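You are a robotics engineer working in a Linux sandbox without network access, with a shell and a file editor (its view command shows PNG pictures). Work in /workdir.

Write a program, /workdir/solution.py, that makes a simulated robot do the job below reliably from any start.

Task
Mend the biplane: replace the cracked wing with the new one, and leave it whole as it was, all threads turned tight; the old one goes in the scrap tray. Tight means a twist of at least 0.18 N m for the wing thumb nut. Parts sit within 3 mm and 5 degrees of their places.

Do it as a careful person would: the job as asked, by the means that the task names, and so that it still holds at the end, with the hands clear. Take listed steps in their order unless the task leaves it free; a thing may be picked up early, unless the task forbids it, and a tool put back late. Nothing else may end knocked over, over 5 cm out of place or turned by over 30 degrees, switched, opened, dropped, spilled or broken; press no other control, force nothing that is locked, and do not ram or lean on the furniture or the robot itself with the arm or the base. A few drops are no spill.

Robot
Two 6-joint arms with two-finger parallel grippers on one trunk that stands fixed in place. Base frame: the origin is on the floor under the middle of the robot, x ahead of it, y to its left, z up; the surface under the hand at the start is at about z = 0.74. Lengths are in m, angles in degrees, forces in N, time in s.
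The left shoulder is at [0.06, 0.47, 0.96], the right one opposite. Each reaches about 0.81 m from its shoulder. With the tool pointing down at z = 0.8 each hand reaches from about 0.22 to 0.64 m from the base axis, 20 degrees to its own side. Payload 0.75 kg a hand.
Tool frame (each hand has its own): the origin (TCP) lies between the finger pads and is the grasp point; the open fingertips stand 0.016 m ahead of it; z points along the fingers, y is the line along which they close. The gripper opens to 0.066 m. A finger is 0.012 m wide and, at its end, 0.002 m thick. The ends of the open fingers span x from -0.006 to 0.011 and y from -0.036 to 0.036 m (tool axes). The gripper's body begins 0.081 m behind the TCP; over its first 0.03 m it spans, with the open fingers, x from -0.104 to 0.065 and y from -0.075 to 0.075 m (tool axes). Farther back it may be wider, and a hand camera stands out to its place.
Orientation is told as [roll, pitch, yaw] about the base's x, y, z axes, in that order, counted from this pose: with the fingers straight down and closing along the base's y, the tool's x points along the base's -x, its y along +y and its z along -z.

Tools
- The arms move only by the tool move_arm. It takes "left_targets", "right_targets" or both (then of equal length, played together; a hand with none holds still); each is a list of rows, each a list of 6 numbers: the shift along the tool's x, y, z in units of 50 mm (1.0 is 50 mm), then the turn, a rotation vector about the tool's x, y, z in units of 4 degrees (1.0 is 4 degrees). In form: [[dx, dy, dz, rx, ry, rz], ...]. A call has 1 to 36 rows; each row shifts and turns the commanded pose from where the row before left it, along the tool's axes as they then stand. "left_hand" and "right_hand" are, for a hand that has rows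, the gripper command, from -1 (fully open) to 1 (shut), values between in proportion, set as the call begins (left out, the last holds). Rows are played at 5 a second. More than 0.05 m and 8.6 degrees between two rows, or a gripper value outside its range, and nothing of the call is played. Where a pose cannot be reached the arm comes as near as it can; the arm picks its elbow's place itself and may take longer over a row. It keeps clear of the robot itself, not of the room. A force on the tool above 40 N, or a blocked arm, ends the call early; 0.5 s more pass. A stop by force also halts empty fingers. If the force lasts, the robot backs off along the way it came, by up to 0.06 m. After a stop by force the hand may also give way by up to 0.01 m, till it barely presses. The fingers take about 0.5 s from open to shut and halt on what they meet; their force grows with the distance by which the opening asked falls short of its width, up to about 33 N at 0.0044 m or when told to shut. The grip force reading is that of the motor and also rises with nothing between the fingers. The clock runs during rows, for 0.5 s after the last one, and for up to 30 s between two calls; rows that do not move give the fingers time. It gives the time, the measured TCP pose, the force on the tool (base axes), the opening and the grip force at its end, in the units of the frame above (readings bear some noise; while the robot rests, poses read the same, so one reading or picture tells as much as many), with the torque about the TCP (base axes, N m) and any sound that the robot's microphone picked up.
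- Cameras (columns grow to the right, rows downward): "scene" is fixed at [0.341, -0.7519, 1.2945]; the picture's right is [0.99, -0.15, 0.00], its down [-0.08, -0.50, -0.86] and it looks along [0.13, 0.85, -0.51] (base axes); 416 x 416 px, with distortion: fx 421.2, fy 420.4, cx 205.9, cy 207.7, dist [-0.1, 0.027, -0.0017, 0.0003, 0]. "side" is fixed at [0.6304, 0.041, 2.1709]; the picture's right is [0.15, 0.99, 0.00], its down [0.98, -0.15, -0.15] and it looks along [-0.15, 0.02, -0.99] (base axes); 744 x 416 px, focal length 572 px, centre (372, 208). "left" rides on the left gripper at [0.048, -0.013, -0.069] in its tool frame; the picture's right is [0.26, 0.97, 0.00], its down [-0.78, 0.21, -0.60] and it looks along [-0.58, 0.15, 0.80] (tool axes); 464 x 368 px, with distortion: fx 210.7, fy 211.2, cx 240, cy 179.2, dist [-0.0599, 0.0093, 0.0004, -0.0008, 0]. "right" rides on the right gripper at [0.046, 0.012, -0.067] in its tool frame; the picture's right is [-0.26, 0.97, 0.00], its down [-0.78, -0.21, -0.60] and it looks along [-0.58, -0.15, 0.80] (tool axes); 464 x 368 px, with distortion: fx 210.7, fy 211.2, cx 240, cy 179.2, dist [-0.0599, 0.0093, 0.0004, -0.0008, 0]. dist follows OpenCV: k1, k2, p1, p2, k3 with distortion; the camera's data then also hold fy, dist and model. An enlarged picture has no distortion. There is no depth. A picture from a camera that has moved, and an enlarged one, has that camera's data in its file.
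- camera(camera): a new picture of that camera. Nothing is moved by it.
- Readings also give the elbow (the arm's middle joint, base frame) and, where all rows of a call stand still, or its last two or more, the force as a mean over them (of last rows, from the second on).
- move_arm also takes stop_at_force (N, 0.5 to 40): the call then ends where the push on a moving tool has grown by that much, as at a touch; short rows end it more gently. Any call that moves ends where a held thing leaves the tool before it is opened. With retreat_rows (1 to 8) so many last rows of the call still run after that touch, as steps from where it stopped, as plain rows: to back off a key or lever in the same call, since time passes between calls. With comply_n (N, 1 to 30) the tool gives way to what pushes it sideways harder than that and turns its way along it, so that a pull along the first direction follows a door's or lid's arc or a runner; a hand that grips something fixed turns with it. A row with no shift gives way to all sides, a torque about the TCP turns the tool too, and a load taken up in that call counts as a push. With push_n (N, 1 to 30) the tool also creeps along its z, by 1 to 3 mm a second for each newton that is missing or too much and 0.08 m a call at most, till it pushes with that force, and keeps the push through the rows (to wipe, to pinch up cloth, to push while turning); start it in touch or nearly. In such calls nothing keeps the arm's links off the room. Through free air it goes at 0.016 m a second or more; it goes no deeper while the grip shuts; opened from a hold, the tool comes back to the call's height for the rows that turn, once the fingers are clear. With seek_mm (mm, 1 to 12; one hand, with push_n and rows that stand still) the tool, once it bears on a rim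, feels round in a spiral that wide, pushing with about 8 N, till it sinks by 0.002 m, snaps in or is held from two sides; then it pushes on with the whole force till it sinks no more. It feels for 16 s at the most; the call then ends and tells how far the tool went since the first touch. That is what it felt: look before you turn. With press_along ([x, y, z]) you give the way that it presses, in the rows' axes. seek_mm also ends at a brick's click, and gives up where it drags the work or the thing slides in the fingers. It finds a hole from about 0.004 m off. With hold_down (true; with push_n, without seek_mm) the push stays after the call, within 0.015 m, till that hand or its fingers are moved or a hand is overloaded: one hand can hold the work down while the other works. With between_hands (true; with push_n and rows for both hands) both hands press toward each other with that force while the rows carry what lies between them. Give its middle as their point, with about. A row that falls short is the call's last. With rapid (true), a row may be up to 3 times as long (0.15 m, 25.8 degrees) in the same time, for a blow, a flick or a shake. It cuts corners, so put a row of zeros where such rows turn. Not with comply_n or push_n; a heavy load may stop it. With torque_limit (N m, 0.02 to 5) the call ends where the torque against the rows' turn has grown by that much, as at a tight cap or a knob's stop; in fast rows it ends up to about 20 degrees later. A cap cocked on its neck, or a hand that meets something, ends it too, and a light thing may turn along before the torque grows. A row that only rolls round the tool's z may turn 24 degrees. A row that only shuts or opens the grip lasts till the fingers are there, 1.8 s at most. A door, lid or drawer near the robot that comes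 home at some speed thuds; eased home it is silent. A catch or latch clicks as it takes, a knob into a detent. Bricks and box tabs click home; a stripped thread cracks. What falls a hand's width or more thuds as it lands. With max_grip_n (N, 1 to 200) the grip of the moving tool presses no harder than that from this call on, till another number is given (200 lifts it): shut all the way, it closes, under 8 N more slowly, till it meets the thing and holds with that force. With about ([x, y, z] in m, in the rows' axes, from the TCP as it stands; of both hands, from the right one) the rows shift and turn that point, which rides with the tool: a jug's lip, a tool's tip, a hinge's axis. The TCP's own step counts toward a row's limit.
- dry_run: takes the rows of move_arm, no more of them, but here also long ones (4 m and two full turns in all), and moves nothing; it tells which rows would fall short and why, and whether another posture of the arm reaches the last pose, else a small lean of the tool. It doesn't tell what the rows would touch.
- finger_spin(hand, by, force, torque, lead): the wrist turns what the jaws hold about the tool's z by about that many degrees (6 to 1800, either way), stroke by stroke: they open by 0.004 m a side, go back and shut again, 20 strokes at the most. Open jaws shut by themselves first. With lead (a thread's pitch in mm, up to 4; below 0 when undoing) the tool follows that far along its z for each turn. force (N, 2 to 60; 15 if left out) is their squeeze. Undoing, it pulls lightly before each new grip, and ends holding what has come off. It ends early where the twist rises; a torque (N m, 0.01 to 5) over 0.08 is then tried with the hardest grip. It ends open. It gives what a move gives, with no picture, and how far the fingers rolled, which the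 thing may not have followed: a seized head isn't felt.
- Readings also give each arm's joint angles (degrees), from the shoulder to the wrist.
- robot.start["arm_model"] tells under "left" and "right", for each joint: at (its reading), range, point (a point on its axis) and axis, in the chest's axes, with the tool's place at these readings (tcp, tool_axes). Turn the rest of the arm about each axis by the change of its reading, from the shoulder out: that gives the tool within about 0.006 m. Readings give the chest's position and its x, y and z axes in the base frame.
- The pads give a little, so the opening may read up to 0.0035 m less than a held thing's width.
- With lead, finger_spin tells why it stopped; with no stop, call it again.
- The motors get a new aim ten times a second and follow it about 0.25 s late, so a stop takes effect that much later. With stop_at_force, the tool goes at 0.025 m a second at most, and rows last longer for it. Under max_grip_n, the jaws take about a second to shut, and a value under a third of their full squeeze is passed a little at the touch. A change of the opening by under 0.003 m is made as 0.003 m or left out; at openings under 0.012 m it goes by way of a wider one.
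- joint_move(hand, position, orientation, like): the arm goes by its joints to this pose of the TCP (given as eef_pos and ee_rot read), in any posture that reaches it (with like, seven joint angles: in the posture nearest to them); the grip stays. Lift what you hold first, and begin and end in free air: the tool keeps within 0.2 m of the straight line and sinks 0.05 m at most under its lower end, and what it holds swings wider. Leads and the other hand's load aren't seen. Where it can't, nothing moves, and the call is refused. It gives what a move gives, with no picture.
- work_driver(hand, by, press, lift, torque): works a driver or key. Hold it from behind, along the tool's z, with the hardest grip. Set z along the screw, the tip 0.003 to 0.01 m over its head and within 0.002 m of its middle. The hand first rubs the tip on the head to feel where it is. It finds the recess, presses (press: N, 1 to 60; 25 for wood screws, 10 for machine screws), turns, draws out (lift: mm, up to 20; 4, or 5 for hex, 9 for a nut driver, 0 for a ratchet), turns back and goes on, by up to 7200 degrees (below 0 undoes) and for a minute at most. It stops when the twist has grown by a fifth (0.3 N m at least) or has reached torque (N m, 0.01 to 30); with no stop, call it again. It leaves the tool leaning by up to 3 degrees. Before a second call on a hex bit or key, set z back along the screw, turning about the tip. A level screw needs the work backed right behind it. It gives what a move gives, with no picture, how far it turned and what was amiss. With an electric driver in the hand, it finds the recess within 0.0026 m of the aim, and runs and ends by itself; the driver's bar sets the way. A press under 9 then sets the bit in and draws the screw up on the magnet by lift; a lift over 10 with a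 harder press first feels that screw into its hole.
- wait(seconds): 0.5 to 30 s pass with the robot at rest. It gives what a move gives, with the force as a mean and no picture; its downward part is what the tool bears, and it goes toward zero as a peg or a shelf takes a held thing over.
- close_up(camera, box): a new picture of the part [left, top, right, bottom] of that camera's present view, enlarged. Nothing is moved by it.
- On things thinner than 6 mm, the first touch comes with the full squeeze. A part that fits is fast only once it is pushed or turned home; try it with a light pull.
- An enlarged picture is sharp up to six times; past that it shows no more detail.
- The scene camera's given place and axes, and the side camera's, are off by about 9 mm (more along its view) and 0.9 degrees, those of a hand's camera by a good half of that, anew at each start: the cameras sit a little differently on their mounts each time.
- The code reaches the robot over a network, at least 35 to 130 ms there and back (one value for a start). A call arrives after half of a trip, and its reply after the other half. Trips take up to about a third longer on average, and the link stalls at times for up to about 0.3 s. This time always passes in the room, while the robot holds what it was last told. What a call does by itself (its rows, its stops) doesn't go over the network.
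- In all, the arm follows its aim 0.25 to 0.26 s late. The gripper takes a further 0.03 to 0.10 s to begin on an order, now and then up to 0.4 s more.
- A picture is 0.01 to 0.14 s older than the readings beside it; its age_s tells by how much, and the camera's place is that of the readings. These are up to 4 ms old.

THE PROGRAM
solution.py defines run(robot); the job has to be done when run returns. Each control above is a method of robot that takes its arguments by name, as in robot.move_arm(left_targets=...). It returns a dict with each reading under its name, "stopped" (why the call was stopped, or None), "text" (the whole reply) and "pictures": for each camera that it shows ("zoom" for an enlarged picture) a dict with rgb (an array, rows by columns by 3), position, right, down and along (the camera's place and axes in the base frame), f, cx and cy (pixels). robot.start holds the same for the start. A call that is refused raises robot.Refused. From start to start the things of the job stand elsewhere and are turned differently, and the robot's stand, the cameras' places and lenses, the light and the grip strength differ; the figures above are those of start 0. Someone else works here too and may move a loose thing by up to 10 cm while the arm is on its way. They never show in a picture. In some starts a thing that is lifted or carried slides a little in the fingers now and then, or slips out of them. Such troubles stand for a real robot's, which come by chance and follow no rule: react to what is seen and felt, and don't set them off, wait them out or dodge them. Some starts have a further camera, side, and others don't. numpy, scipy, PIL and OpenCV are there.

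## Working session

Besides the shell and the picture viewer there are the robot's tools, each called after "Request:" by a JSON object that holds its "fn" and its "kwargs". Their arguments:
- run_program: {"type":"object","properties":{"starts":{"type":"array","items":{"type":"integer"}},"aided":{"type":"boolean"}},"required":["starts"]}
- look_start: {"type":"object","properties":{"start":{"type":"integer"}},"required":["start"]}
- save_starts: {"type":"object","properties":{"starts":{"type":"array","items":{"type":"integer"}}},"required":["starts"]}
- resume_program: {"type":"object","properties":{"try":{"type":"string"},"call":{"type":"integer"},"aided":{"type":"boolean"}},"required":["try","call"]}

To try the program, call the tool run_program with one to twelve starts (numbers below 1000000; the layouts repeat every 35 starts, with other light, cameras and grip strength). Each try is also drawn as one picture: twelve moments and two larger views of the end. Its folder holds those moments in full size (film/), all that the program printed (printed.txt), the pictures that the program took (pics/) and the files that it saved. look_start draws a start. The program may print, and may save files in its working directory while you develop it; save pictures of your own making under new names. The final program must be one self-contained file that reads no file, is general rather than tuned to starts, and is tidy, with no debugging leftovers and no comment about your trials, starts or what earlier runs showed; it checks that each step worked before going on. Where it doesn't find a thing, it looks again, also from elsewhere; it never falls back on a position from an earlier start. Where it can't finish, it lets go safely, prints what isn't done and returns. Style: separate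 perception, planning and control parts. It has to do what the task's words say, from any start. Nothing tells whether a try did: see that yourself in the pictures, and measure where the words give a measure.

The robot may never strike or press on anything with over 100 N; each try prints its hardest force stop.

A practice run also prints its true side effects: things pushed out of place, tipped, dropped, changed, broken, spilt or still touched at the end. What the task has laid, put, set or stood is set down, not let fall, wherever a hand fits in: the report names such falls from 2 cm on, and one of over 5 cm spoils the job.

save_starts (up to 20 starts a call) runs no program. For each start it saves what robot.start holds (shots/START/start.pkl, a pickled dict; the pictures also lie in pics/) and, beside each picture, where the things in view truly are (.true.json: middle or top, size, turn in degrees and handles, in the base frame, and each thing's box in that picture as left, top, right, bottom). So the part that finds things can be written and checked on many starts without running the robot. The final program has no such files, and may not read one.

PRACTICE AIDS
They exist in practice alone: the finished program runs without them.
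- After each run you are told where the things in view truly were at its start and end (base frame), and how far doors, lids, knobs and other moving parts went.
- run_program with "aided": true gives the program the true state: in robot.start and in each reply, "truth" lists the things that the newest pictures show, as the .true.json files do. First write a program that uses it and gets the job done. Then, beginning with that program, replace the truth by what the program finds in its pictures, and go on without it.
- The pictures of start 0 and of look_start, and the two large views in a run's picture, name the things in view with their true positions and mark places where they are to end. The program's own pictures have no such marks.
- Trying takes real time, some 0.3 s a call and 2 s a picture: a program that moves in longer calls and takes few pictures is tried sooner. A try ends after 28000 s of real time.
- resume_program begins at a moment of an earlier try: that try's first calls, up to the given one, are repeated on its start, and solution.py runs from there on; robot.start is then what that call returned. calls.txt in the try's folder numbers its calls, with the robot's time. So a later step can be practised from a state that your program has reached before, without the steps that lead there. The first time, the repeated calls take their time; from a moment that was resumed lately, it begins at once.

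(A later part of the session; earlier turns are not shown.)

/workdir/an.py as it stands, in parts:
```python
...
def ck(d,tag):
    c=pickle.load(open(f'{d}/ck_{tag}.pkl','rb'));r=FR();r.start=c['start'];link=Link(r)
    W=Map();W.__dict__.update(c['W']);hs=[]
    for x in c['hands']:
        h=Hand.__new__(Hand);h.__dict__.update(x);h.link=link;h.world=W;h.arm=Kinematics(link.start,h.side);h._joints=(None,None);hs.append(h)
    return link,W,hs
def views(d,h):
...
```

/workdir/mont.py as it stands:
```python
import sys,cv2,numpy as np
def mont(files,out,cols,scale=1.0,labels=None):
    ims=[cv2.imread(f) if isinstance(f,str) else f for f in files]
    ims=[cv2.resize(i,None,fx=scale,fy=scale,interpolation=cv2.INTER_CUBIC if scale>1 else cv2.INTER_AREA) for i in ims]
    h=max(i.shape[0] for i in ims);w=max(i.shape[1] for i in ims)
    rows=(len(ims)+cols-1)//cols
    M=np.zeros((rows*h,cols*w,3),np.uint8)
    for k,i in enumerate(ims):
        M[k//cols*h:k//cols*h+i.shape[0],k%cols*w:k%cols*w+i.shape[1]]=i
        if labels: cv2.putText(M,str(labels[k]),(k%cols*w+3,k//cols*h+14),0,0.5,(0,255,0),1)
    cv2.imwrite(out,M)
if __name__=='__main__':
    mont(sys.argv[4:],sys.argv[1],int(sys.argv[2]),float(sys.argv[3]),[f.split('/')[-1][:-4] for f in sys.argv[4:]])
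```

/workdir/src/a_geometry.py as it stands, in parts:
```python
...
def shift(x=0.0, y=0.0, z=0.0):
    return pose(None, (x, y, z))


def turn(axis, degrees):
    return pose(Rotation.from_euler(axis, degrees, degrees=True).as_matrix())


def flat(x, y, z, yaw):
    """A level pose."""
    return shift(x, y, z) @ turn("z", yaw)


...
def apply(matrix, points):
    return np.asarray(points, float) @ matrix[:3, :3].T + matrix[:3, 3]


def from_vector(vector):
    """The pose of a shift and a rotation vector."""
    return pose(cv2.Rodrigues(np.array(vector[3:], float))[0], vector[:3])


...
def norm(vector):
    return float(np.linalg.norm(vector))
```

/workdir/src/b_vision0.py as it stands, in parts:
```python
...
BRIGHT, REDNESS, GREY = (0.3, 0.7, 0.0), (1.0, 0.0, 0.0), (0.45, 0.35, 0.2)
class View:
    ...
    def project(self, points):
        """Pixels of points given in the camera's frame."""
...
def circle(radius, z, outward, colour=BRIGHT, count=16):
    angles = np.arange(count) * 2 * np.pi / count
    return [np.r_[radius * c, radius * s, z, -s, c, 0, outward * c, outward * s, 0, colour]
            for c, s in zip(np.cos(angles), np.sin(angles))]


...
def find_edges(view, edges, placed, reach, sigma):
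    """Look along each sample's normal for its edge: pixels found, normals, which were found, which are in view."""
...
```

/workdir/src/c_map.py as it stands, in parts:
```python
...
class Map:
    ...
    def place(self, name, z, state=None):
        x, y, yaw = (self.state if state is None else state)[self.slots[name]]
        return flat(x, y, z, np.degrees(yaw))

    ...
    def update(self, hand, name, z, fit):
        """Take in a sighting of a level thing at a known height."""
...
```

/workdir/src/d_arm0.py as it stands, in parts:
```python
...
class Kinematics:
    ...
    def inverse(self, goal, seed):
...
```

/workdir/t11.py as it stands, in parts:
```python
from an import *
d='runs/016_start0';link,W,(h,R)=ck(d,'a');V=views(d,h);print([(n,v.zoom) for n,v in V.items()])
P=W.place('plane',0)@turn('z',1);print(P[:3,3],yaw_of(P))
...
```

View /workdir/tmp/m.png

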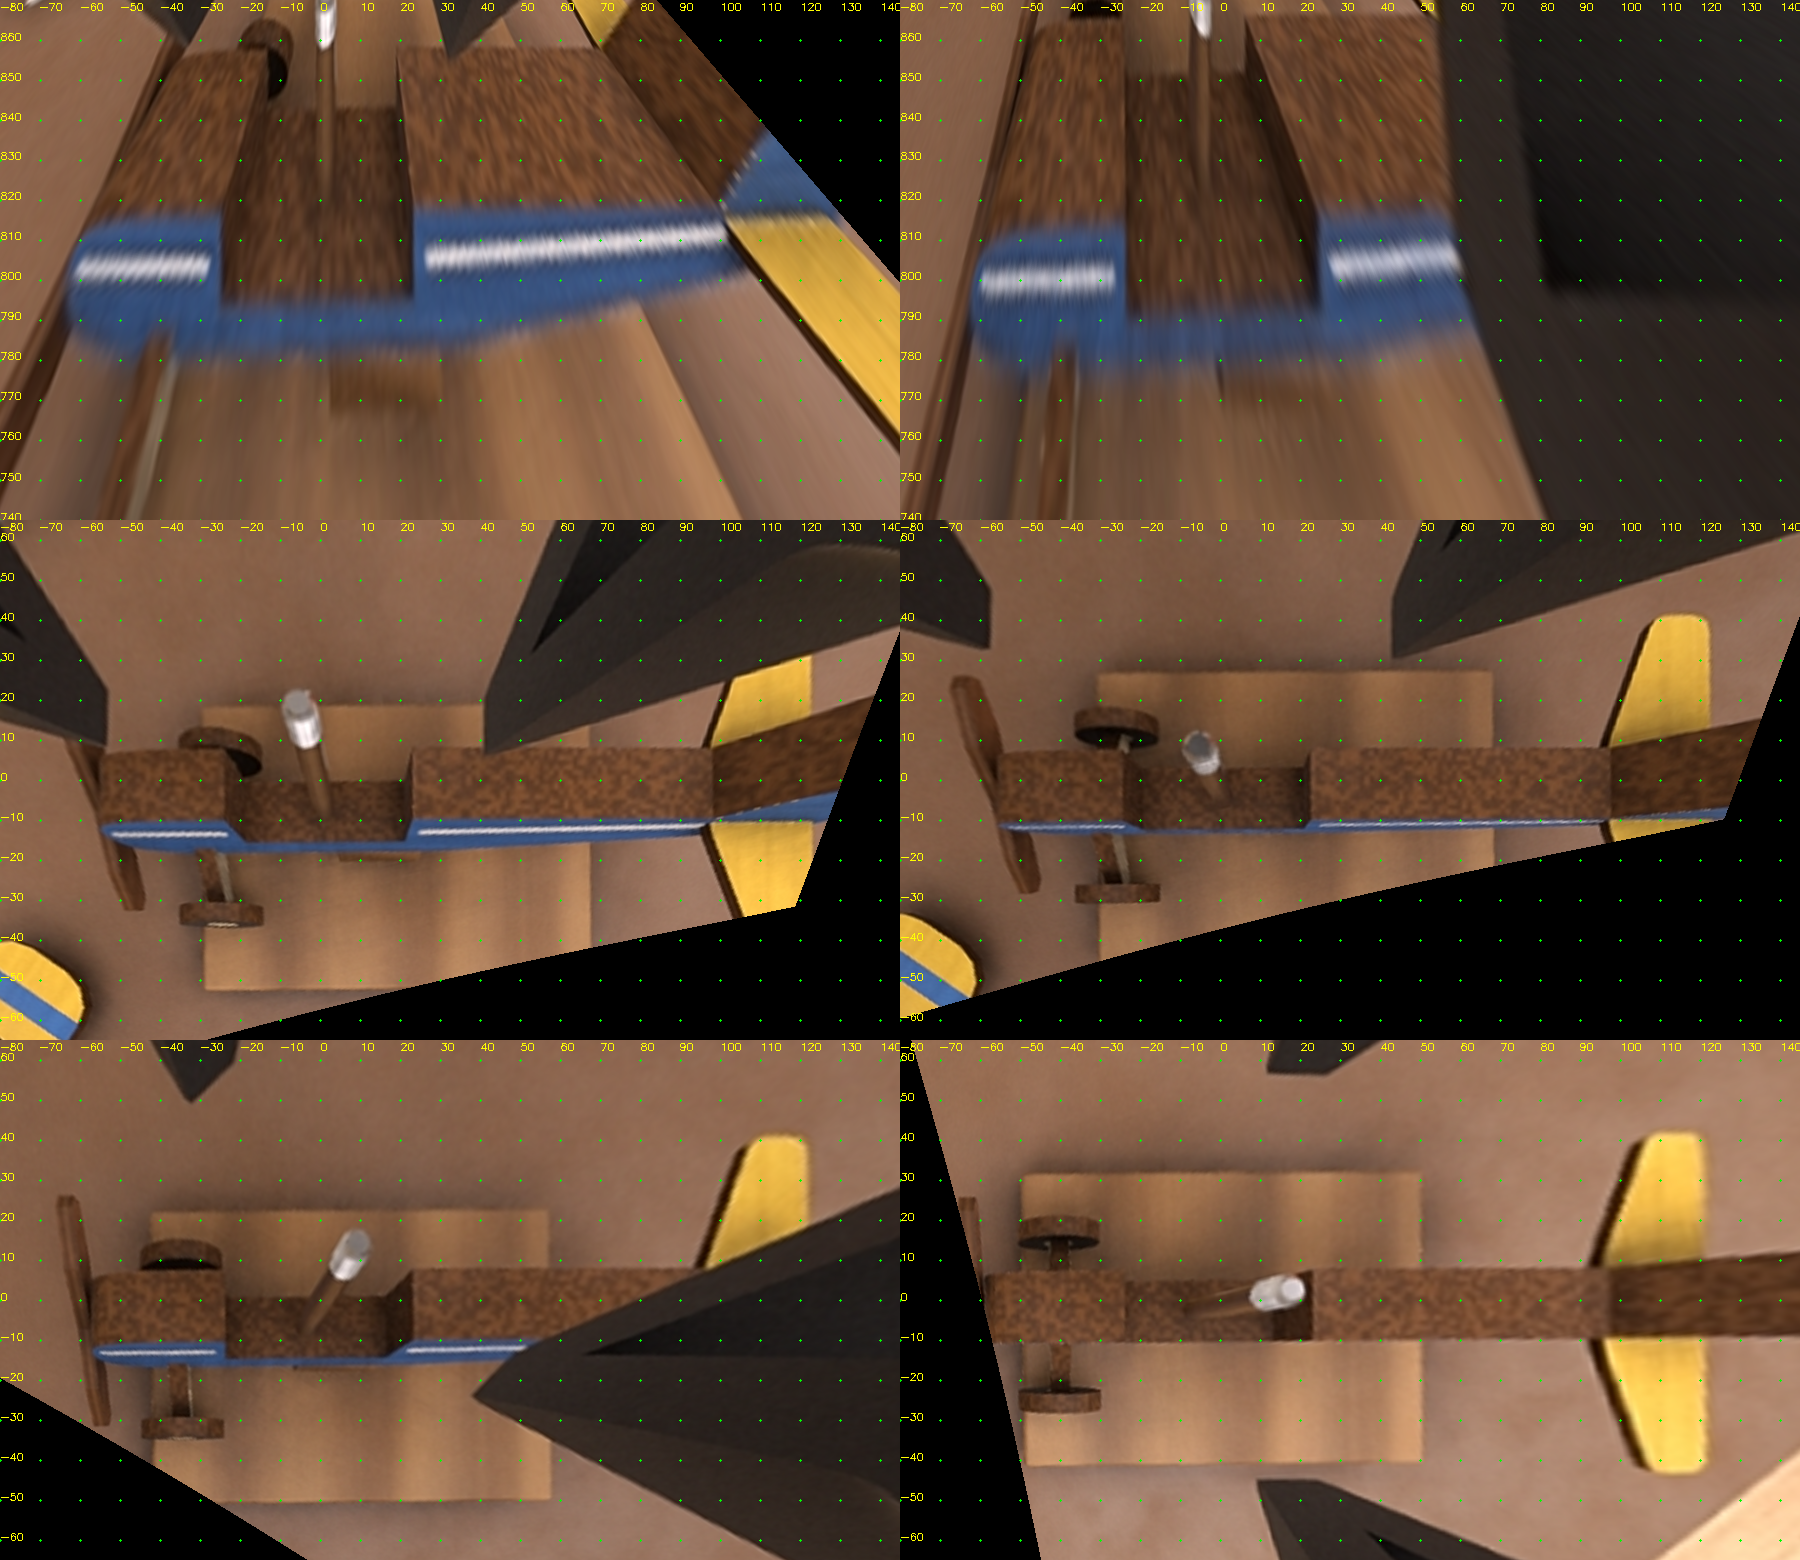

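```bash
cd /workdir && cat > t12.py <<'E'
from an import *
from scipy.optimize import least_squares
d='runs/016_start0';link,W,(h,R)=ck(d,'a');V=views(d,h)
P=W.place('plane',0)@turn('z',1)@shift(.0012,-.0018,0)
BLUE,YELLOW,SILVER=(-.6,0,.6),(.4,.4,-.8),(-.3,0,1.)
th=dict(w=9,zt=820,zt2=820,n=24,n2=24,zf=798,tz=815,ty=123,tx=42.5,l0y=100,l1y=108,r=3,zs=841,rt=2.2,ztip=857,by0=-50,by1=90,bx=55,bz=752)
def seg(a,b,s,c,n):
    a,b=np.array(a)/1000,np.array(b)/1000;t=(b-a)/norm(b-a);s=np.array(s,float);s-=t*(t@s)
    return [np.r_[a+(b-a)*(k+.5)/n,t,s/norm(s),c] for k in range(n)]
def model(p,eye,ids=None):
    E=[];tags=[]
    def add(t,e): E.extend(e);tags.extend([t]*len(e))
    for s in(1,-1):
        x=s*p['w']
        if s*eye[0]>.02:
            add('top',seg((x,-50,p['zt2']),(x,-26,p['zt2']),(s,0,-1),BLUE,12));add('top',seg((x,26,p['zt']),(x,92,p['zt']),(s,0,-1),BLUE,30))
            add('wall',seg((x,p['n'],801),(x,p['n'],818),(0,1,0),BLUE,8));add('wall',seg((x,-p['n2'],801),(x,-p['n2'],818),(0,-1,0),BLUE,8))
            add('floor',seg((x,-21,p['zf']),(x,21,p['zf']),(0,0,-1),BLUE,16))
        elif s*eye[0]<.009:
            add('far',seg((x,-50,p['zt2']),(x,-26,p['zt2']),(s,0,0),GREY,12));add('far',seg((x,26,p['zt']),(x,92,p['zt']),(s,0,0),GREY,30))
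        z=p['tz'];x0=24 if s*eye[0]<0 else 12
        add('trail',seg((s*x0,p['ty'],z),(s*38,p['ty'],z),(0,-1,0),YELLOW,10))
        add('lead',seg((s*16,p['l0y'],z),(s*37,p['l1y'],z),(0,1,0),YELLOW,10))
        add('tip',seg((s*p['tx'],112,z),(s*p['tx'],120,z),(-s,0,0),YELLOW,4))
    u=np.array([eye[0],eye[1],0])/norm(eye[:2]);w=np.array([-u[1],u[0],0])
    for s in(1,-1): add('stud',seg(s*w*p['r']+(0,0,844),s*w*p['r']+(0,0,854),-s*w,SILVER,8))
    for a in np.radians(np.linspace(-50,50,6)):
        o=np.cos(a)*u+np.sin(a)*w;t=np.cross((0,0,1),o)
        add('sbot',[np.r_[(o*p['r']+(0,0,p['zs']))/1000,t,0,0,1,SILVER]])
        add('stip',[np.r_[(-o*p['rt']+(0,0,p['ztip']))/1000,t,o,SILVER]])
    return np.array(E),np.array(tags)
ns=[n for n in V if n>168];par=[n for n in ns if not V[n].zoom];own={n:par.index(n if n in par else n-1) for n in ns}
for n in ns:
    v=V[n];g=v.rgb; v.hidden=cv2.dilate(cv2.morphologyEx(((g.max(2)<85)&(g[...,0]-g[...,2]<22)&(g[...,2]-g[...,0]<15)).astype(np.uint8),cv2.MORPH_OPEN,np.ones((7,7))),np.ones((9,9)))
free=['w','zt','zt2','n','n2','zf','tz','ty','tx','l0y','l1y','r','zs','rt']
x=np.r_[[th[k] for k in free],np.zeros(6*len(par)+3)]
def unpack(x):
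    p=dict(th);p.update(zip(free,x));return p,x[len(free):-3].reshape(-1,6),x[-3:]
def placed(n,dv,g): return inverse(V[n].cam)@P@flat(g[0]/1000,g[1]/1000,.83,g[2])@from_vector(dv[own[n]]/[1000,1000,1000,57.3,57.3,57.3])@shift(z=-.83)
for it,reach in enumerate((6,4,3,2,2)):
    p,dv,g=unpack(x);S={}
    for n in ns:
        eye=(inverse(P)@V[n].cam)[:3,3];E,tags=model(p,eye);S[n]=(eye,tags,*find_edges(V[n],E,placed(n,dv,g),reach*(1.5 if V[n].zoom else 1),.8))
    def res(x,split=False):
        p,dv,g=unpack(x);o=[]
        for n in ns:
            eye,tags,px,nm,fo,vi=S[n];E,_=model(p,eye);o.append(((V[n].project(apply(placed(n,dv,g),E[fo,:3]))-px[fo])*nm[fo]).sum(1))
        if split: return np.concatenate(o),np.concatenate([S[n][1][S[n][4]] for n in ns])
        return np.r_[np.concatenate(o),(dv/[.5,.5,.5,.2,.2,.1]).ravel()*.5]
    x=least_squares(res,x,loss='cauchy',f_scale=reach/4,max_nfev=6,diff_step=None).x
p,dv,g=unpack(x);print({k:round(float(v),2) for k,v in p.items()},g);print(dv)
r,t=res(x,True)
for k in np.unique(t): print(k,(t==k).sum(),np.median(r[t==k]).round(2),np.median(abs(r[t==k])).round(2))
ims=[]
for n in ns[2:8]:
    im=cv2.resize(V[n].rgb[...,::-1].astype(np.uint8),None,fx=2,fy=2,interpolation=cv2.INTER_CUBIC)
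    for u in V[n].project(apply(placed(n,dv,g),model(p,S[n][0])[0][:,:3])): cv2.circle(im,(int(u[0]*2+1),int(u[1]*2+1)),1,(0,255,0),-1)
    ims.append(im[:480])
mont(ims,'tmp/m.png',2)
E
time python3 t12.py
```

```text
{'w': 9.0, 'zt': 820.0, 'zt2': 820.0, 'n': 24.0, 'n2': 24.0, 'zf': 798.0, 'tz': 815.0, 'ty': 123.0, 'tx': 42.5, 'l0y': 100.0, 'l1y': 108.0, 'r': 3.0, 'zs': 841.0, 'rt': 2.2, 'ztip': 857.0, 'by0': -50.0, 'by1': 90.0, 'bx': 55.0, 'bz': 752.0} [0. 0. 0.]
[[0. 0. 0. 0. 0. 0.]
 [0. 0. 0. 0. 0. 0.]
 [0. 0. 0. 0. 0. 0.]
 [0. 0. 0. 0. 0. 0.]
 [0. 0. 0. 0. 0. 0.]
 [0. 0. 0. 0. 0. 0.]]
far 288 -0.45 0.64
floor 116 0.66 0.66
sbot 4 0.5 1.69
stip 39 0.35 0.83
stud 72 0.05 1.22
tip 6 0.67 0.67
top 198 0.1 0.58
wall 69 0.09 0.9
real	0m17.229s
user	0m17.528s
sys	0m0.260s
```

View /workdir/tmp/m.png

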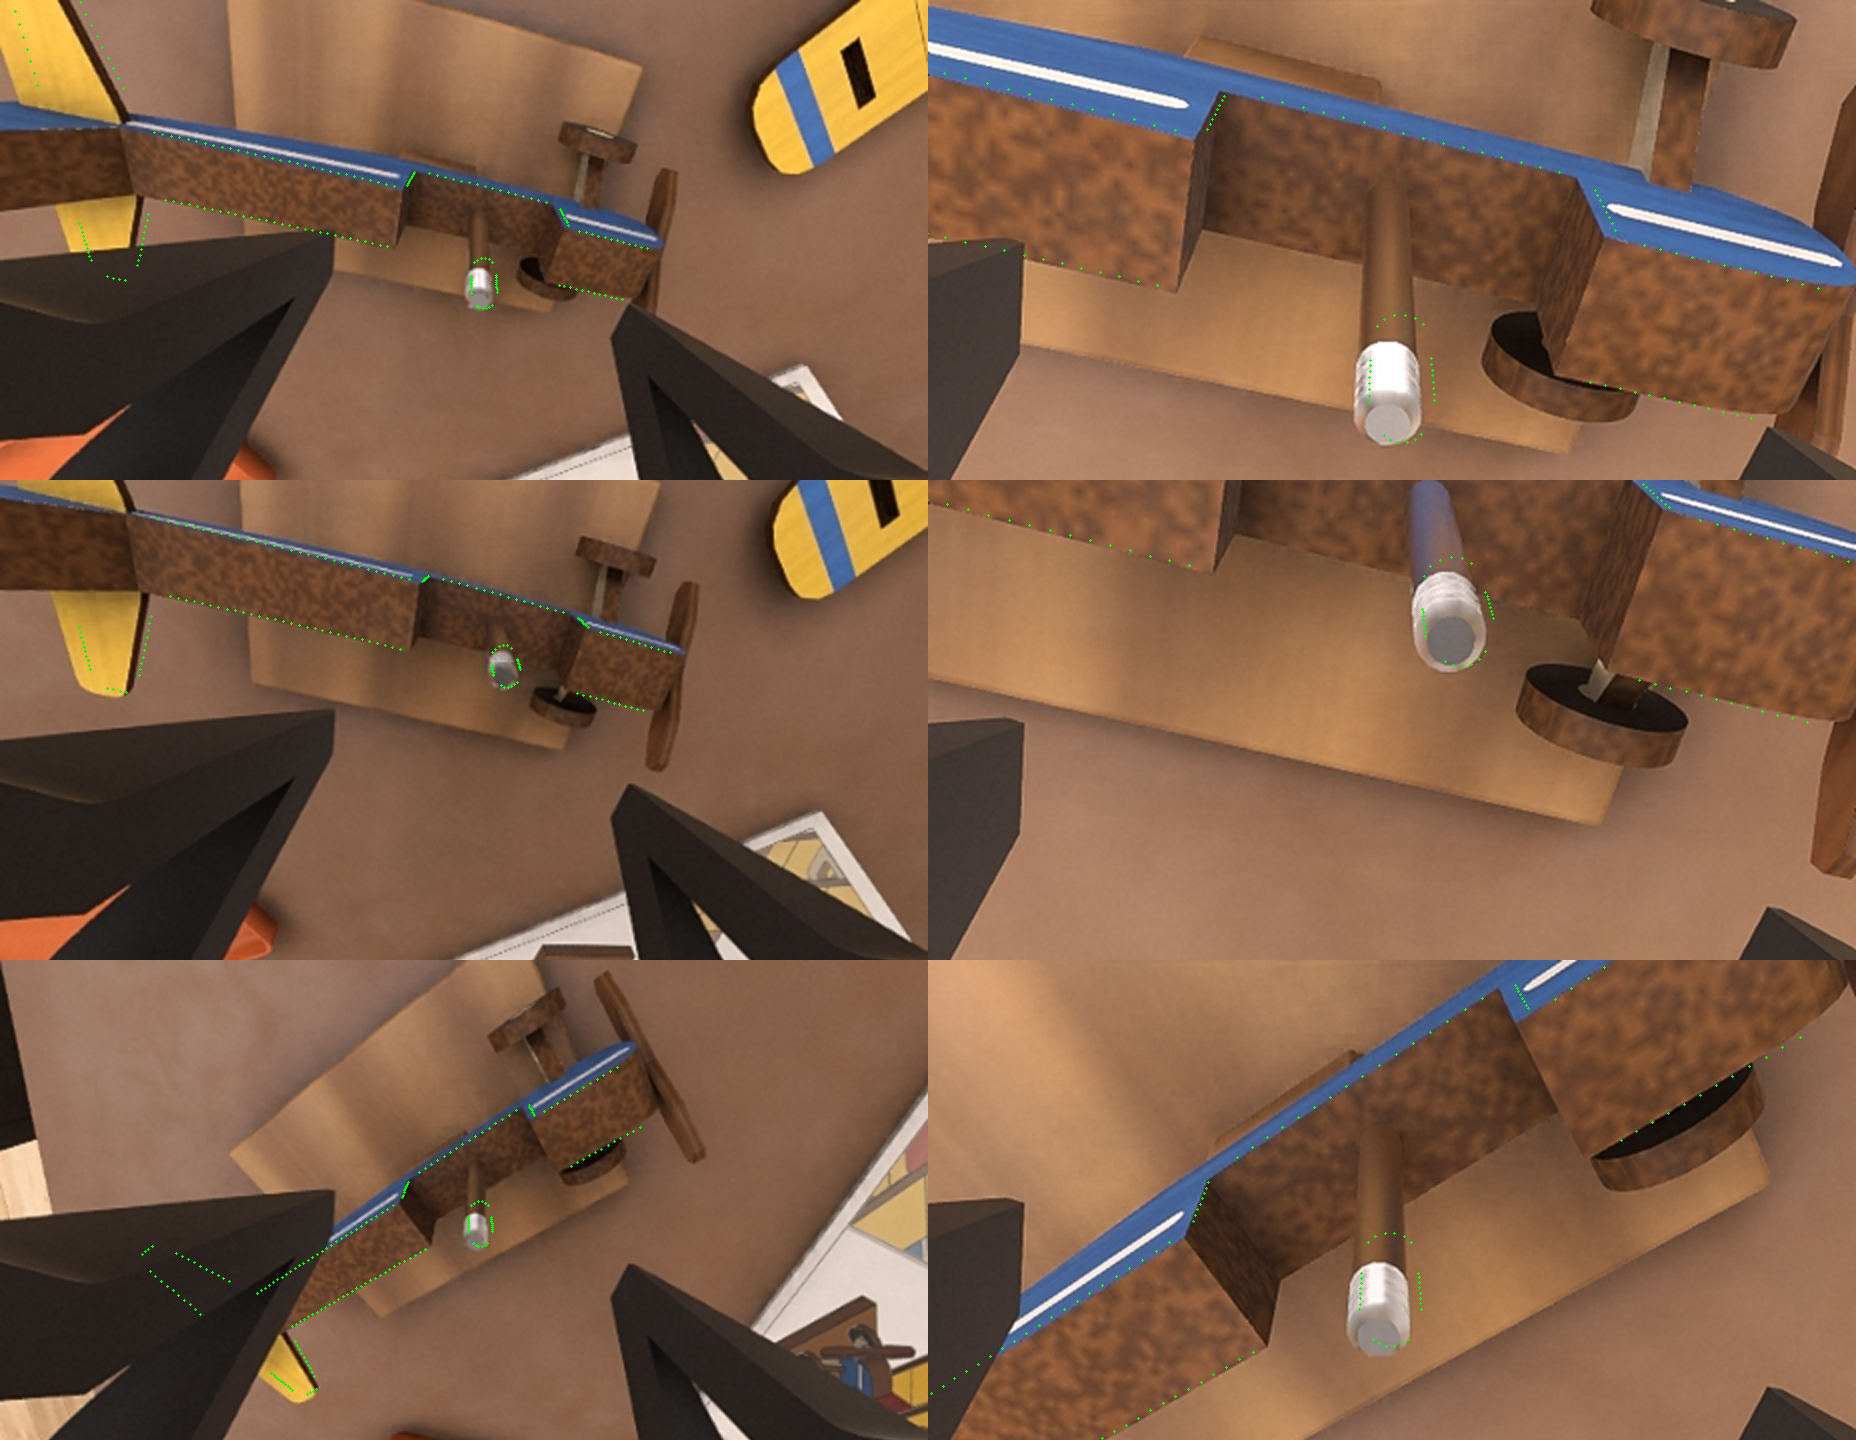

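```bash
cd /workdir && ls -la . src runs && cat build.sh && wc -l src/* e.py
```

```text
.:
total 164
drwxr-xr-x  8 agent agent  4096 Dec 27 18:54 .
drwxr-xr-x 22 root  root   4096 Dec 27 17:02 ..
-rw-r--r--  1 agent agent  2166 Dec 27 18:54 an.py
-rw-r--r--  1 agent agent   222 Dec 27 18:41 blob.py
-rw-r--r--  1 agent agent     0 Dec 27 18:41 blob.txt
-rw-r--r--  1 agent agent   122 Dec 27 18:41 build.sh
-rw-r--r--  1 agent agent  1530 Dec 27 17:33 dev.py
-rw-r--r--  1 agent agent  2957 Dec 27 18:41 e.py
-rw-r--r--  1 agent agent  1168 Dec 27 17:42 kin.py
-rw-r--r--  1 agent agent    96 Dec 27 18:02 last.sh
-rw-r--r--  1 agent agent   625 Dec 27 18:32 lg.py
-rw-r--r--  1 agent agent   767 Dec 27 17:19 mont.py
drwxr-xr-x  2 agent agent  4096 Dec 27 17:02 pics
drwxr-xr-x 26 agent agent  4096 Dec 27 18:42 runs
drwxr-xr-x 37 agent agent  4096 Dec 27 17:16 shots
-rw-r--r--  1 agent agent 33771 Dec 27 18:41 solution.py
drwxr-xr-x  2 agent agent  4096 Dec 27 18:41 src
drwxr-xr-x  3 agent agent  4096 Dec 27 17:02 start0
-rw-r--r--  1 agent agent   777 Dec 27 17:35 t1.py
-rw-r--r--  1 agent agent   761 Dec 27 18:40 t10.py
-rw-r--r--  1 agent agent   609 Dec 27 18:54 t11.py
-rw-r--r--  1 agent agent  3872 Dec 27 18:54 t12.py
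-rw-r--r--  1 agent agent  1202 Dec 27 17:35 t2.py
-rw-r--r--  1 agent agent  2696 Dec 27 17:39 t3.py
-rw-r--r--  1 agent agent  3449 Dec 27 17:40 t4.py
-rw-r--r--  1 agent agent   639 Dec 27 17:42 t5.py
-rw-r--r--  1 agent agent   600 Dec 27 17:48 t6.py
-rw-r--r--  1 agent agent   981 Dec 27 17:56 t7.py
-rw-r--r--  1 agent agent  1184 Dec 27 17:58 t8.py
-rw-r--r--  1 agent agent   627 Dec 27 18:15 t9.py
drwxr-xr-x  2 agent agent  4096 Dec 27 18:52 tmp
-rw-r--r--  1 agent agent  4746 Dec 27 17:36 vis0.py
-rw-r--r--  1 agent agent  2033 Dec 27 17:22 xlib.py

runs:
total 104
drwxr-xr-x 26 agent agent 4096 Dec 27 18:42 .
drwxr-xr-x  8 agent agent 4096 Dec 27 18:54 ..
drwxr-xr-x  4 agent agent 4096 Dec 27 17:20 003_start0
drwxr-xr-x  4 agent agent 4096 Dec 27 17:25 004_start0
drwxr-xr-x  4 agent agent 4096 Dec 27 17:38 005_start0
drwxr-xr-x  4 agent agent 4096 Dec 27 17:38 005_start1
drwxr-xr-x  4 agent agent 4096 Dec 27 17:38 005_start2
drwxr-xr-x  4 agent agent 4096 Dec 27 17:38 005_start3
drwxr-xr-x  4 agent agent 4096 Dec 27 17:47 006_start0
drwxr-xr-x  4 agent agent 4096 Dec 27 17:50 007_start0
drwxr-xr-x  4 agent agent 4096 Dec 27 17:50 007_start16
drwxr-xr-x  4 agent agent 4096 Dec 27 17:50 007_start6
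drwxr-xr-x  4 agent agent 4096 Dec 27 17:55 008_start0
drwxr-xr-x  4 agent agent 4096 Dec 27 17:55 008_start16
drwxr-xr-x  4 agent agent 4096 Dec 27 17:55 008_start6
drwxr-xr-x  4 agent agent 4096 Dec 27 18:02 009_start0
drwxr-xr-x  4 agent agent 4096 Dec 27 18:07 010_start0
drwxr-xr-x  4 agent agent 4096 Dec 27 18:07 010_start16
drwxr-xr-x  4 agent agent 4096 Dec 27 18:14 011_start0
drwxr-xr-x  4 agent agent 4096 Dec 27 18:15 011_start16
drwxr-xr-x  4 agent agent 4096 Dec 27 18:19 012_start0
drwxr-xr-x  4 agent agent 4096 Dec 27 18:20 012_start16
drwxr-xr-x  4 agent agent 4096 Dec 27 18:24 013_start0
drwxr-xr-x  4 agent agent 4096 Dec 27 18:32 014_start0
drwxr-xr-x  4 agent agent 4096 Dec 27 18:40 015_start0
drwxr-xr-x  4 agent agent 4096 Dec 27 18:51 016_start0

src:
total 48
drwxr-xr-x 2 agent agent  4096 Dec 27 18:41 .
drwxr-xr-x 8 agent agent  4096 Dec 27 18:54 ..
-rw-r--r-- 1 agent agent  2078 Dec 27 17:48 a_geometry.py
-rw-r--r-- 1 agent agent 10574 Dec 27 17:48 b_vision0.py
-rw-r--r-- 1 agent agent  3361 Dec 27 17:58 c_map.py
-rw-r--r-- 1 agent agent  3187 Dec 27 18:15 d_arm0.py
-rw-r--r-- 1 agent agent  8205 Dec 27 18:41 e_hand0.py
-rw-r--r-- 1 agent agent  3409 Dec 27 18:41 z_dev.py
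cat src/a_geometry.py src/b_vision0.py src/c_map.py src/d_arm0.py src/e_hand0.py src/z_dev.py blob.txt e.py > solution.py
   81 src/a_geometry.py
  205 src/b_vision0.py
   70 src/c_map.py
   70 src/d_arm0.py
  182 src/e_hand0.py
   60 src/z_dev.py
   46 e.py
  714 total
```

```bash
cd /workdir && cat src/a_geometry.py src/b_vision0.py
```

```text
import cv2
import numpy as np
from scipy.ndimage import map_coordinates
from scipy.spatial.transform import Rotation

# =============================================================================
# Geometry helpers. Poses are 4x4 matrices, lengths metres, yaws degrees.
# =============================================================================

TOOL_DOWN = np.diag([-1.0, 1.0, -1.0])


def pose(rotation=None, position=(0.0, 0.0, 0.0)):
    matrix = np.eye(4)
    matrix[:3, 3] = position
    if rotation is not None:
        matrix[:3, :3] = rotation
    return matrix


def shift(x=0.0, y=0.0, z=0.0):
    return pose(None, (x, y, z))


def turn(axis, degrees):
    return pose(Rotation.from_euler(axis, degrees, degrees=True).as_matrix())


def flat(x, y, z, yaw):
    """A level pose."""
    return shift(x, y, z) @ turn("z", yaw)


def inverse(matrix):
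    rotation = matrix[:3, :3].T
    return pose(rotation, -rotation @ matrix[:3, 3])


def apply(matrix, points):
    return np.asarray(points, float) @ matrix[:3, :3].T + matrix[:3, 3]


def from_vector(vector):
    """The pose of a shift and a rotation vector."""
    return pose(cv2.Rodrigues(np.array(vector[3:], float))[0], vector[:3])


def to_vector(matrix):
    return np.r_[matrix[:3, 3], Rotation.from_matrix(matrix[:3, :3]).as_rotvec()]


def difference(goal, now):
    """Shift and rotation vector from one pose to another, in base axes."""
    return np.r_[goal[:3, 3] - now[:3, 3], Rotation.from_matrix(goal[:3, :3] @ now[:3, :3].T).as_rotvec()]


def orthonormal(matrix):
    u, _, v = np.linalg.svd(matrix)
    return u @ v


def yaw_of(matrix):
    return float(np.degrees(np.arctan2(matrix[1, 0], matrix[0, 0])))


def tilt_of(matrix):
    return float(np.degrees(np.arccos(np.clip(abs(matrix[2, 2]), 0.0, 1.0))))


def levelled(matrix, z=None):
    return flat(matrix[0, 3], matrix[1, 3], matrix[2, 3] if z is None else z, yaw_of(matrix))


def wrap(degrees, period=360.0):
    return (degrees + period / 2) % period - period / 2


def norm(vector):
    return float(np.linalg.norm(vector))


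# =============================================================================
# Perception: pictures and edge models
# =============================================================================

BRIGHT, REDNESS, GREY = (0.3, 0.7, 0.0), (1.0, 0.0, 0.0), (0.45, 0.35, 0.2)


class View:
    """One picture with its lens model."""

    def __init__(self, picture):
        self.rgb = np.asarray(picture["rgb"], np.float32)
        self.height, self.width = self.rgb.shape[:2]
        self.focal = np.array([picture["f"], picture.get("fy", picture["f"])], float)
        self.centre = np.array([picture["cx"], picture["cy"]], float) - 0.5
        self.distortion = np.array(picture.get("dist", np.zeros(5)), float)
        axes = np.array([picture["right"], picture["down"], picture["along"]], float).T
        self.given = pose(orthonormal(axes), picture["position"])
        self.hidden = np.zeros((self.height, self.width), np.uint8)
        self._blurred = {}

    def project(self, points):
        """Pixels of points given in the camera's frame."""
        depth = np.maximum(points[..., 2], 1e-3)
        x, y = points[..., 0] / depth, points[..., 1] / depth
        k1, k2, p1, p2, k3 = self.distortion
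        r2 = np.minimum(x * x + y * y, 2.5)
        gain = 1 + r2 * (k1 + r2 * (k2 + r2 * k3))
        u = x * gain + 2 * p1 * x * y + p2 * (r2 + 2 * x * x)
        v = y * gain + p1 * (r2 + 2 * y * y) + 2 * p2 * x * y
        return np.stack([u, v], -1) * self.focal + self.centre

    def rays(self, pixels):
        """Directions, in the camera's frame, of pixels."""
        lens = np.array([[self.focal[0], 0, self.centre[0]], [0, self.focal[1], self.centre[1]], [0, 0, 1]])
        ideal = cv2.undistortPoints(np.asarray(pixels, float).reshape(-1, 1, 2), lens, self.distortion)[:, 0]
        return np.c_[ideal, np.ones(len(ideal))]

    def blurred(self, sigma):
        if sigma not in self._blurred:
            self._blurred[sigma] = cv2.GaussianBlur(self.rgb, (0, 0), sigma)
        return self._blurred[sigma]

    def colours(self, pixels, sigma):
        image, where = self.blurred(sigma), [pixels[..., 1], pixels[..., 0]]
        return np.stack([map_coordinates(image[..., c], where, order=1, mode="nearest") for c in range(3)], -1)

    def indices(self, pixels):
        return (np.clip(np.rint(pixels[..., 1]), 0, self.height - 1).astype(int),
                np.clip(np.rint(pixels[..., 0]), 0, self.width - 1).astype(int))

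    def shows(self, points):
        pixels = self.project(points)
        inside = (pixels > 2).all(-1) & (pixels < (self.width - 3, self.height - 3)).all(-1)
        inside &= (points[..., 2] > 0.01) & (np.linalg.norm(points[..., :2], axis=-1) < 1.6 * points[..., 2])
        return inside & (self.hidden[self.indices(pixels)] == 0)


def segment(a, b, bright_side, colour=BRIGHT, step=0.002, trim=0.0008):
    """Samples of a straight edge: point, tangent, side on which the colour is stronger, colour weights."""
    a, b = np.array(a, float), np.array(b, float)
    length = norm(b - a)
    tangent = (b - a) / length
    count = max(1, round((length - 2 * trim) / step))
    along = trim + (np.arange(count) + 0.5) / count * (length - 2 * trim)
    side = np.array(bright_side, float) - tangent * (tangent @ bright_side)
    return [np.r_[a + tangent * d, tangent, side / norm(side), colour] for d in along]


def circle(radius, z, outward, colour=BRIGHT, count=16):
    angles = np.arange(count) * 2 * np.pi / count
    return [np.r_[radius * c, radius * s, z, -s, c, 0, outward * c, outward * s, 0, colour]
            for c, s in zip(np.cos(angles), np.sin(angles))]


def wing_edges(half_span, slotted):
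    """Edges of a wing's top face; the origin is at its hole, x runs along the span."""
    half_chord, corner = 0.023, 0.015
    edges = []
    for a in (1, -1):
        for b in (1, -1):
            mirror = np.array([a, b, 1.0])
            edges += segment((0, b * half_chord, 0), (a * (half_span - 0.022), b * half_chord, 0), (0, -b, 0), step=0.003)
            middle = np.array([half_span - corner, half_chord - corner, 0]) * mirror
            arc = [middle + corner * np.array([np.cos(t), np.sin(t), 0]) * mirror for t in np.radians([0, 30, 60])]
            for p, q in zip(arc, arc[1:]):
                edges += segment(p, q, middle - p)
            if slotted:
                x = a * (0.062 + b * 0.0034)
                edges += segment((x, -0.0124, 0), (x, 0.0124, 0), (a * b, 0, 0))
                edges += segment((a * 0.0586, b * 0.0124, 0), (a * 0.0654, b * 0.0124, 0), (0, b, 0))
        edges += segment((a * half_span, -0.008, 0), (a * half_span, 0.008, 0), (-a, 0, 0))
        for inset, side in ((0.0217, -a), (0.0135, a)):
            x = a * (half_span - inset)
            edges += segment((x, -0.0205, 0), (x, 0.0205, 0), (side, 0, 0), REDNESS)
    if slotted:
        edges += circle(0.0033, 0, 1)
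    return np.array(edges)


def finger_edges(opening):
    """The straight parts of the fingers' outline as the hand's camera sees it, in the tool's frame."""
    lines = [((8.52, 2.51, 15.0), (13.19, 12.45, -8.0), (1, 0.3, 0.3), 0.002),
             ((8.0, 0.05, 16.06), (-1.0, -0.1, 15.9), (0, -1, 0.3), 0.001),
             ((-2.47, 0.19, 13.0), (-21.63, 5.55, -40.0), (-0.5, -1, 0.3), 0.003)]
    edges = []
    for sign in (1, -1):
        mirror = np.array([1, sign, 1.0])
        for a, b, side, step in lines:
            a, b = [(np.array(p) / 1000 + (0, opening / 2, 0)) * mirror for p in (a, b)]
            edges += segment(a, b, side * mirror, GREY, step, 0.0005)
    return np.array(edges)


def find_edges(view, edges, placed, reach, sigma):
    """Look along each sample's normal for its edge: pixels found, normals, which were found, which are in view."""
    points, rotation = apply(placed, edges[:, :3]), placed[:3, :3]
    pixels = view.project(points)
    tangents = view.project(points + 1e-4 * edges[:, 3:6] @ rotation.T) - pixels
    normals = np.c_[-tangents[:, 1], tangents[:, 0]]
    normals /= np.linalg.norm(normals, axis=1)[:, None] + 1e-12
    sides = view.project(points + 1e-4 * edges[:, 6:9] @ rotation.T) - pixels
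    normals *= np.where((sides * normals).sum(1) < 0, -1.0, 1.0)[:, None]
    steps = np.arange(-reach - 1, reach + 1.01, 0.5)
    profile = (view.colours(pixels[:, None] + steps[:, None] * normals[:, None], sigma) * edges[:, None, 9:12]).sum(-1)
    slope, steps = profile[:, 2:] - profile[:, :-2], steps[1:-1]
    best = 1 + np.argmax(slope[:, 1:-1] * (1 - 0.3 * (steps[1:-1] / reach) ** 2), 1)
    before, peak, after = (slope[np.arange(len(best)), best + k] for k in (-1, 0, 1))
    offset = steps[best] + 0.25 * np.clip((before - after) / np.minimum(before - 2 * peak + after, -1e-6), -2, 2)
    visible = view.shows(points)
    found = visible & (peak > 3.0 / max(sigma, 1.0)) & (peak >= before) & (peak >= after)
    return pixels + offset[:, None] * normals, normals, found, visible


class Fit:
    """A model's pose in a camera's frame, with how well the picture supports it."""

    def __init__(self, placed, information, matched, visible):
        self.placed, self.information, self.matched, self.visible = placed, information, matched, visible
        self.share = matched / max(visible, 1)


def fit_edges(views, edges, guess, spread, reaches=(8, 4, 2.5, 2, 2), prior=None):
    """Move a model, within about `spread` of `prior` (in its own axes), until its edges lie on those in the views."""
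    prior = guess if prior is None else prior
    stiffness = 1 / np.asarray(spread, float) ** 2
    placed = guess
    for reach in reaches:
        sigma = 1.5 if reach > 6 else 1.0 if reach > 3 else 0.7
        models = [edges(view, placed) if callable(edges) else edges for view in views]
        seen = [find_edges(view, model, placed, reach, sigma) for view, model in zip(views, models)]

        def residuals(at):
            return np.concatenate([((view.project(apply(at, model[found, :3])) - pixels[found]) * normals[found]).sum(1)
                                   for view, model, (pixels, normals, found, _) in zip(views, models, seen)])

        for iteration in range(4):
            error = residuals(placed)
            jacobian = np.stack([(residuals(placed @ nudge) - error) / 1e-6 for nudge in NUDGES], 1)
            scale = max(reach * 0.5 ** (iteration + 1), 0.35)
            weight = 1 / (1 + (error / scale) ** 2) ** 2 / PIXEL_NOISE ** 2
            information = jacobian.T @ (jacobian * weight[:, None])
            pull = jacobian.T @ (weight * error) + stiffness * to_vector(inverse(prior) @ placed)
            placed = placed @ from_vector(-np.linalg.solve(information + np.diag(stiffness), pull))
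    return Fit(placed, information, int((abs(residuals(placed)) < 0.8).sum()), int(sum(s[3].sum() for s in seen)))


NUDGES = [from_vector(1e-6 * row) for row in np.eye(6)]
PIXEL_NOISE = 0.7


def search_edges(view, edges, guess, shifts, yaws=(0.0,), gap=0.002):
    """The best of a grid of shifts and yaws of a model, by the contrast across its edges."""
    edges = edges[::max(1, len(edges) // 100)]
    size = gap * view.focal[0] / max(norm(guess[:3, 3]), 0.05)
    image = view.blurred(round(max(0.7, 0.4 * size), 1))
    best_score, best = -np.inf, guess
    for yaw in yaws:
        turned = turn("z", yaw)
        points = apply(turned, edges[:, :3])[None] + shifts[:, None]
        across = gap * apply(turned, edges[:, 6:9])
        bright, dark = (apply(guess, points + s * across) for s in (1, -1))
        contrast = ((image[view.indices(view.project(bright))] - image[view.indices(view.project(dark))]) * edges[:, 9:12]).sum(-1)
        scores = (np.clip(contrast, -30, 40) * view.shows(bright)).sum(1)
        k = int(np.argmax(scores))
        if scores[k] > best_score:
            best_score, best = scores[k], guess @ shift(*shifts[k]) @ turned
    return best


def grid(radius, step, heights=(0.0,)):
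    line = np.arange(-round(radius / step), round(radius / step) + 1) * step
    return np.array([(x, y, z) for x in line for y in line for z in heights])


def find_mount(view, opening, nominal):
    """Where a hand's camera truly sits in its tool's frame, from the outline of the fingers."""
    edges = finger_edges(opening)
    guess = search_edges(view, edges, inverse(nominal), grid(0.014, 0.001, np.arange(-0.015, 0.016, 0.003)), gap=0.001)
    fit = fit_edges([view], edges, guess, [0.02] * 3 + [0.005] * 3, (5, 3, 2, 2))
    return inverse(fit.placed), fit


LOWER_WING_EDGES, UPPER_WING_EDGES = wing_edges(0.100, True), wing_edges(0.112, False)
```

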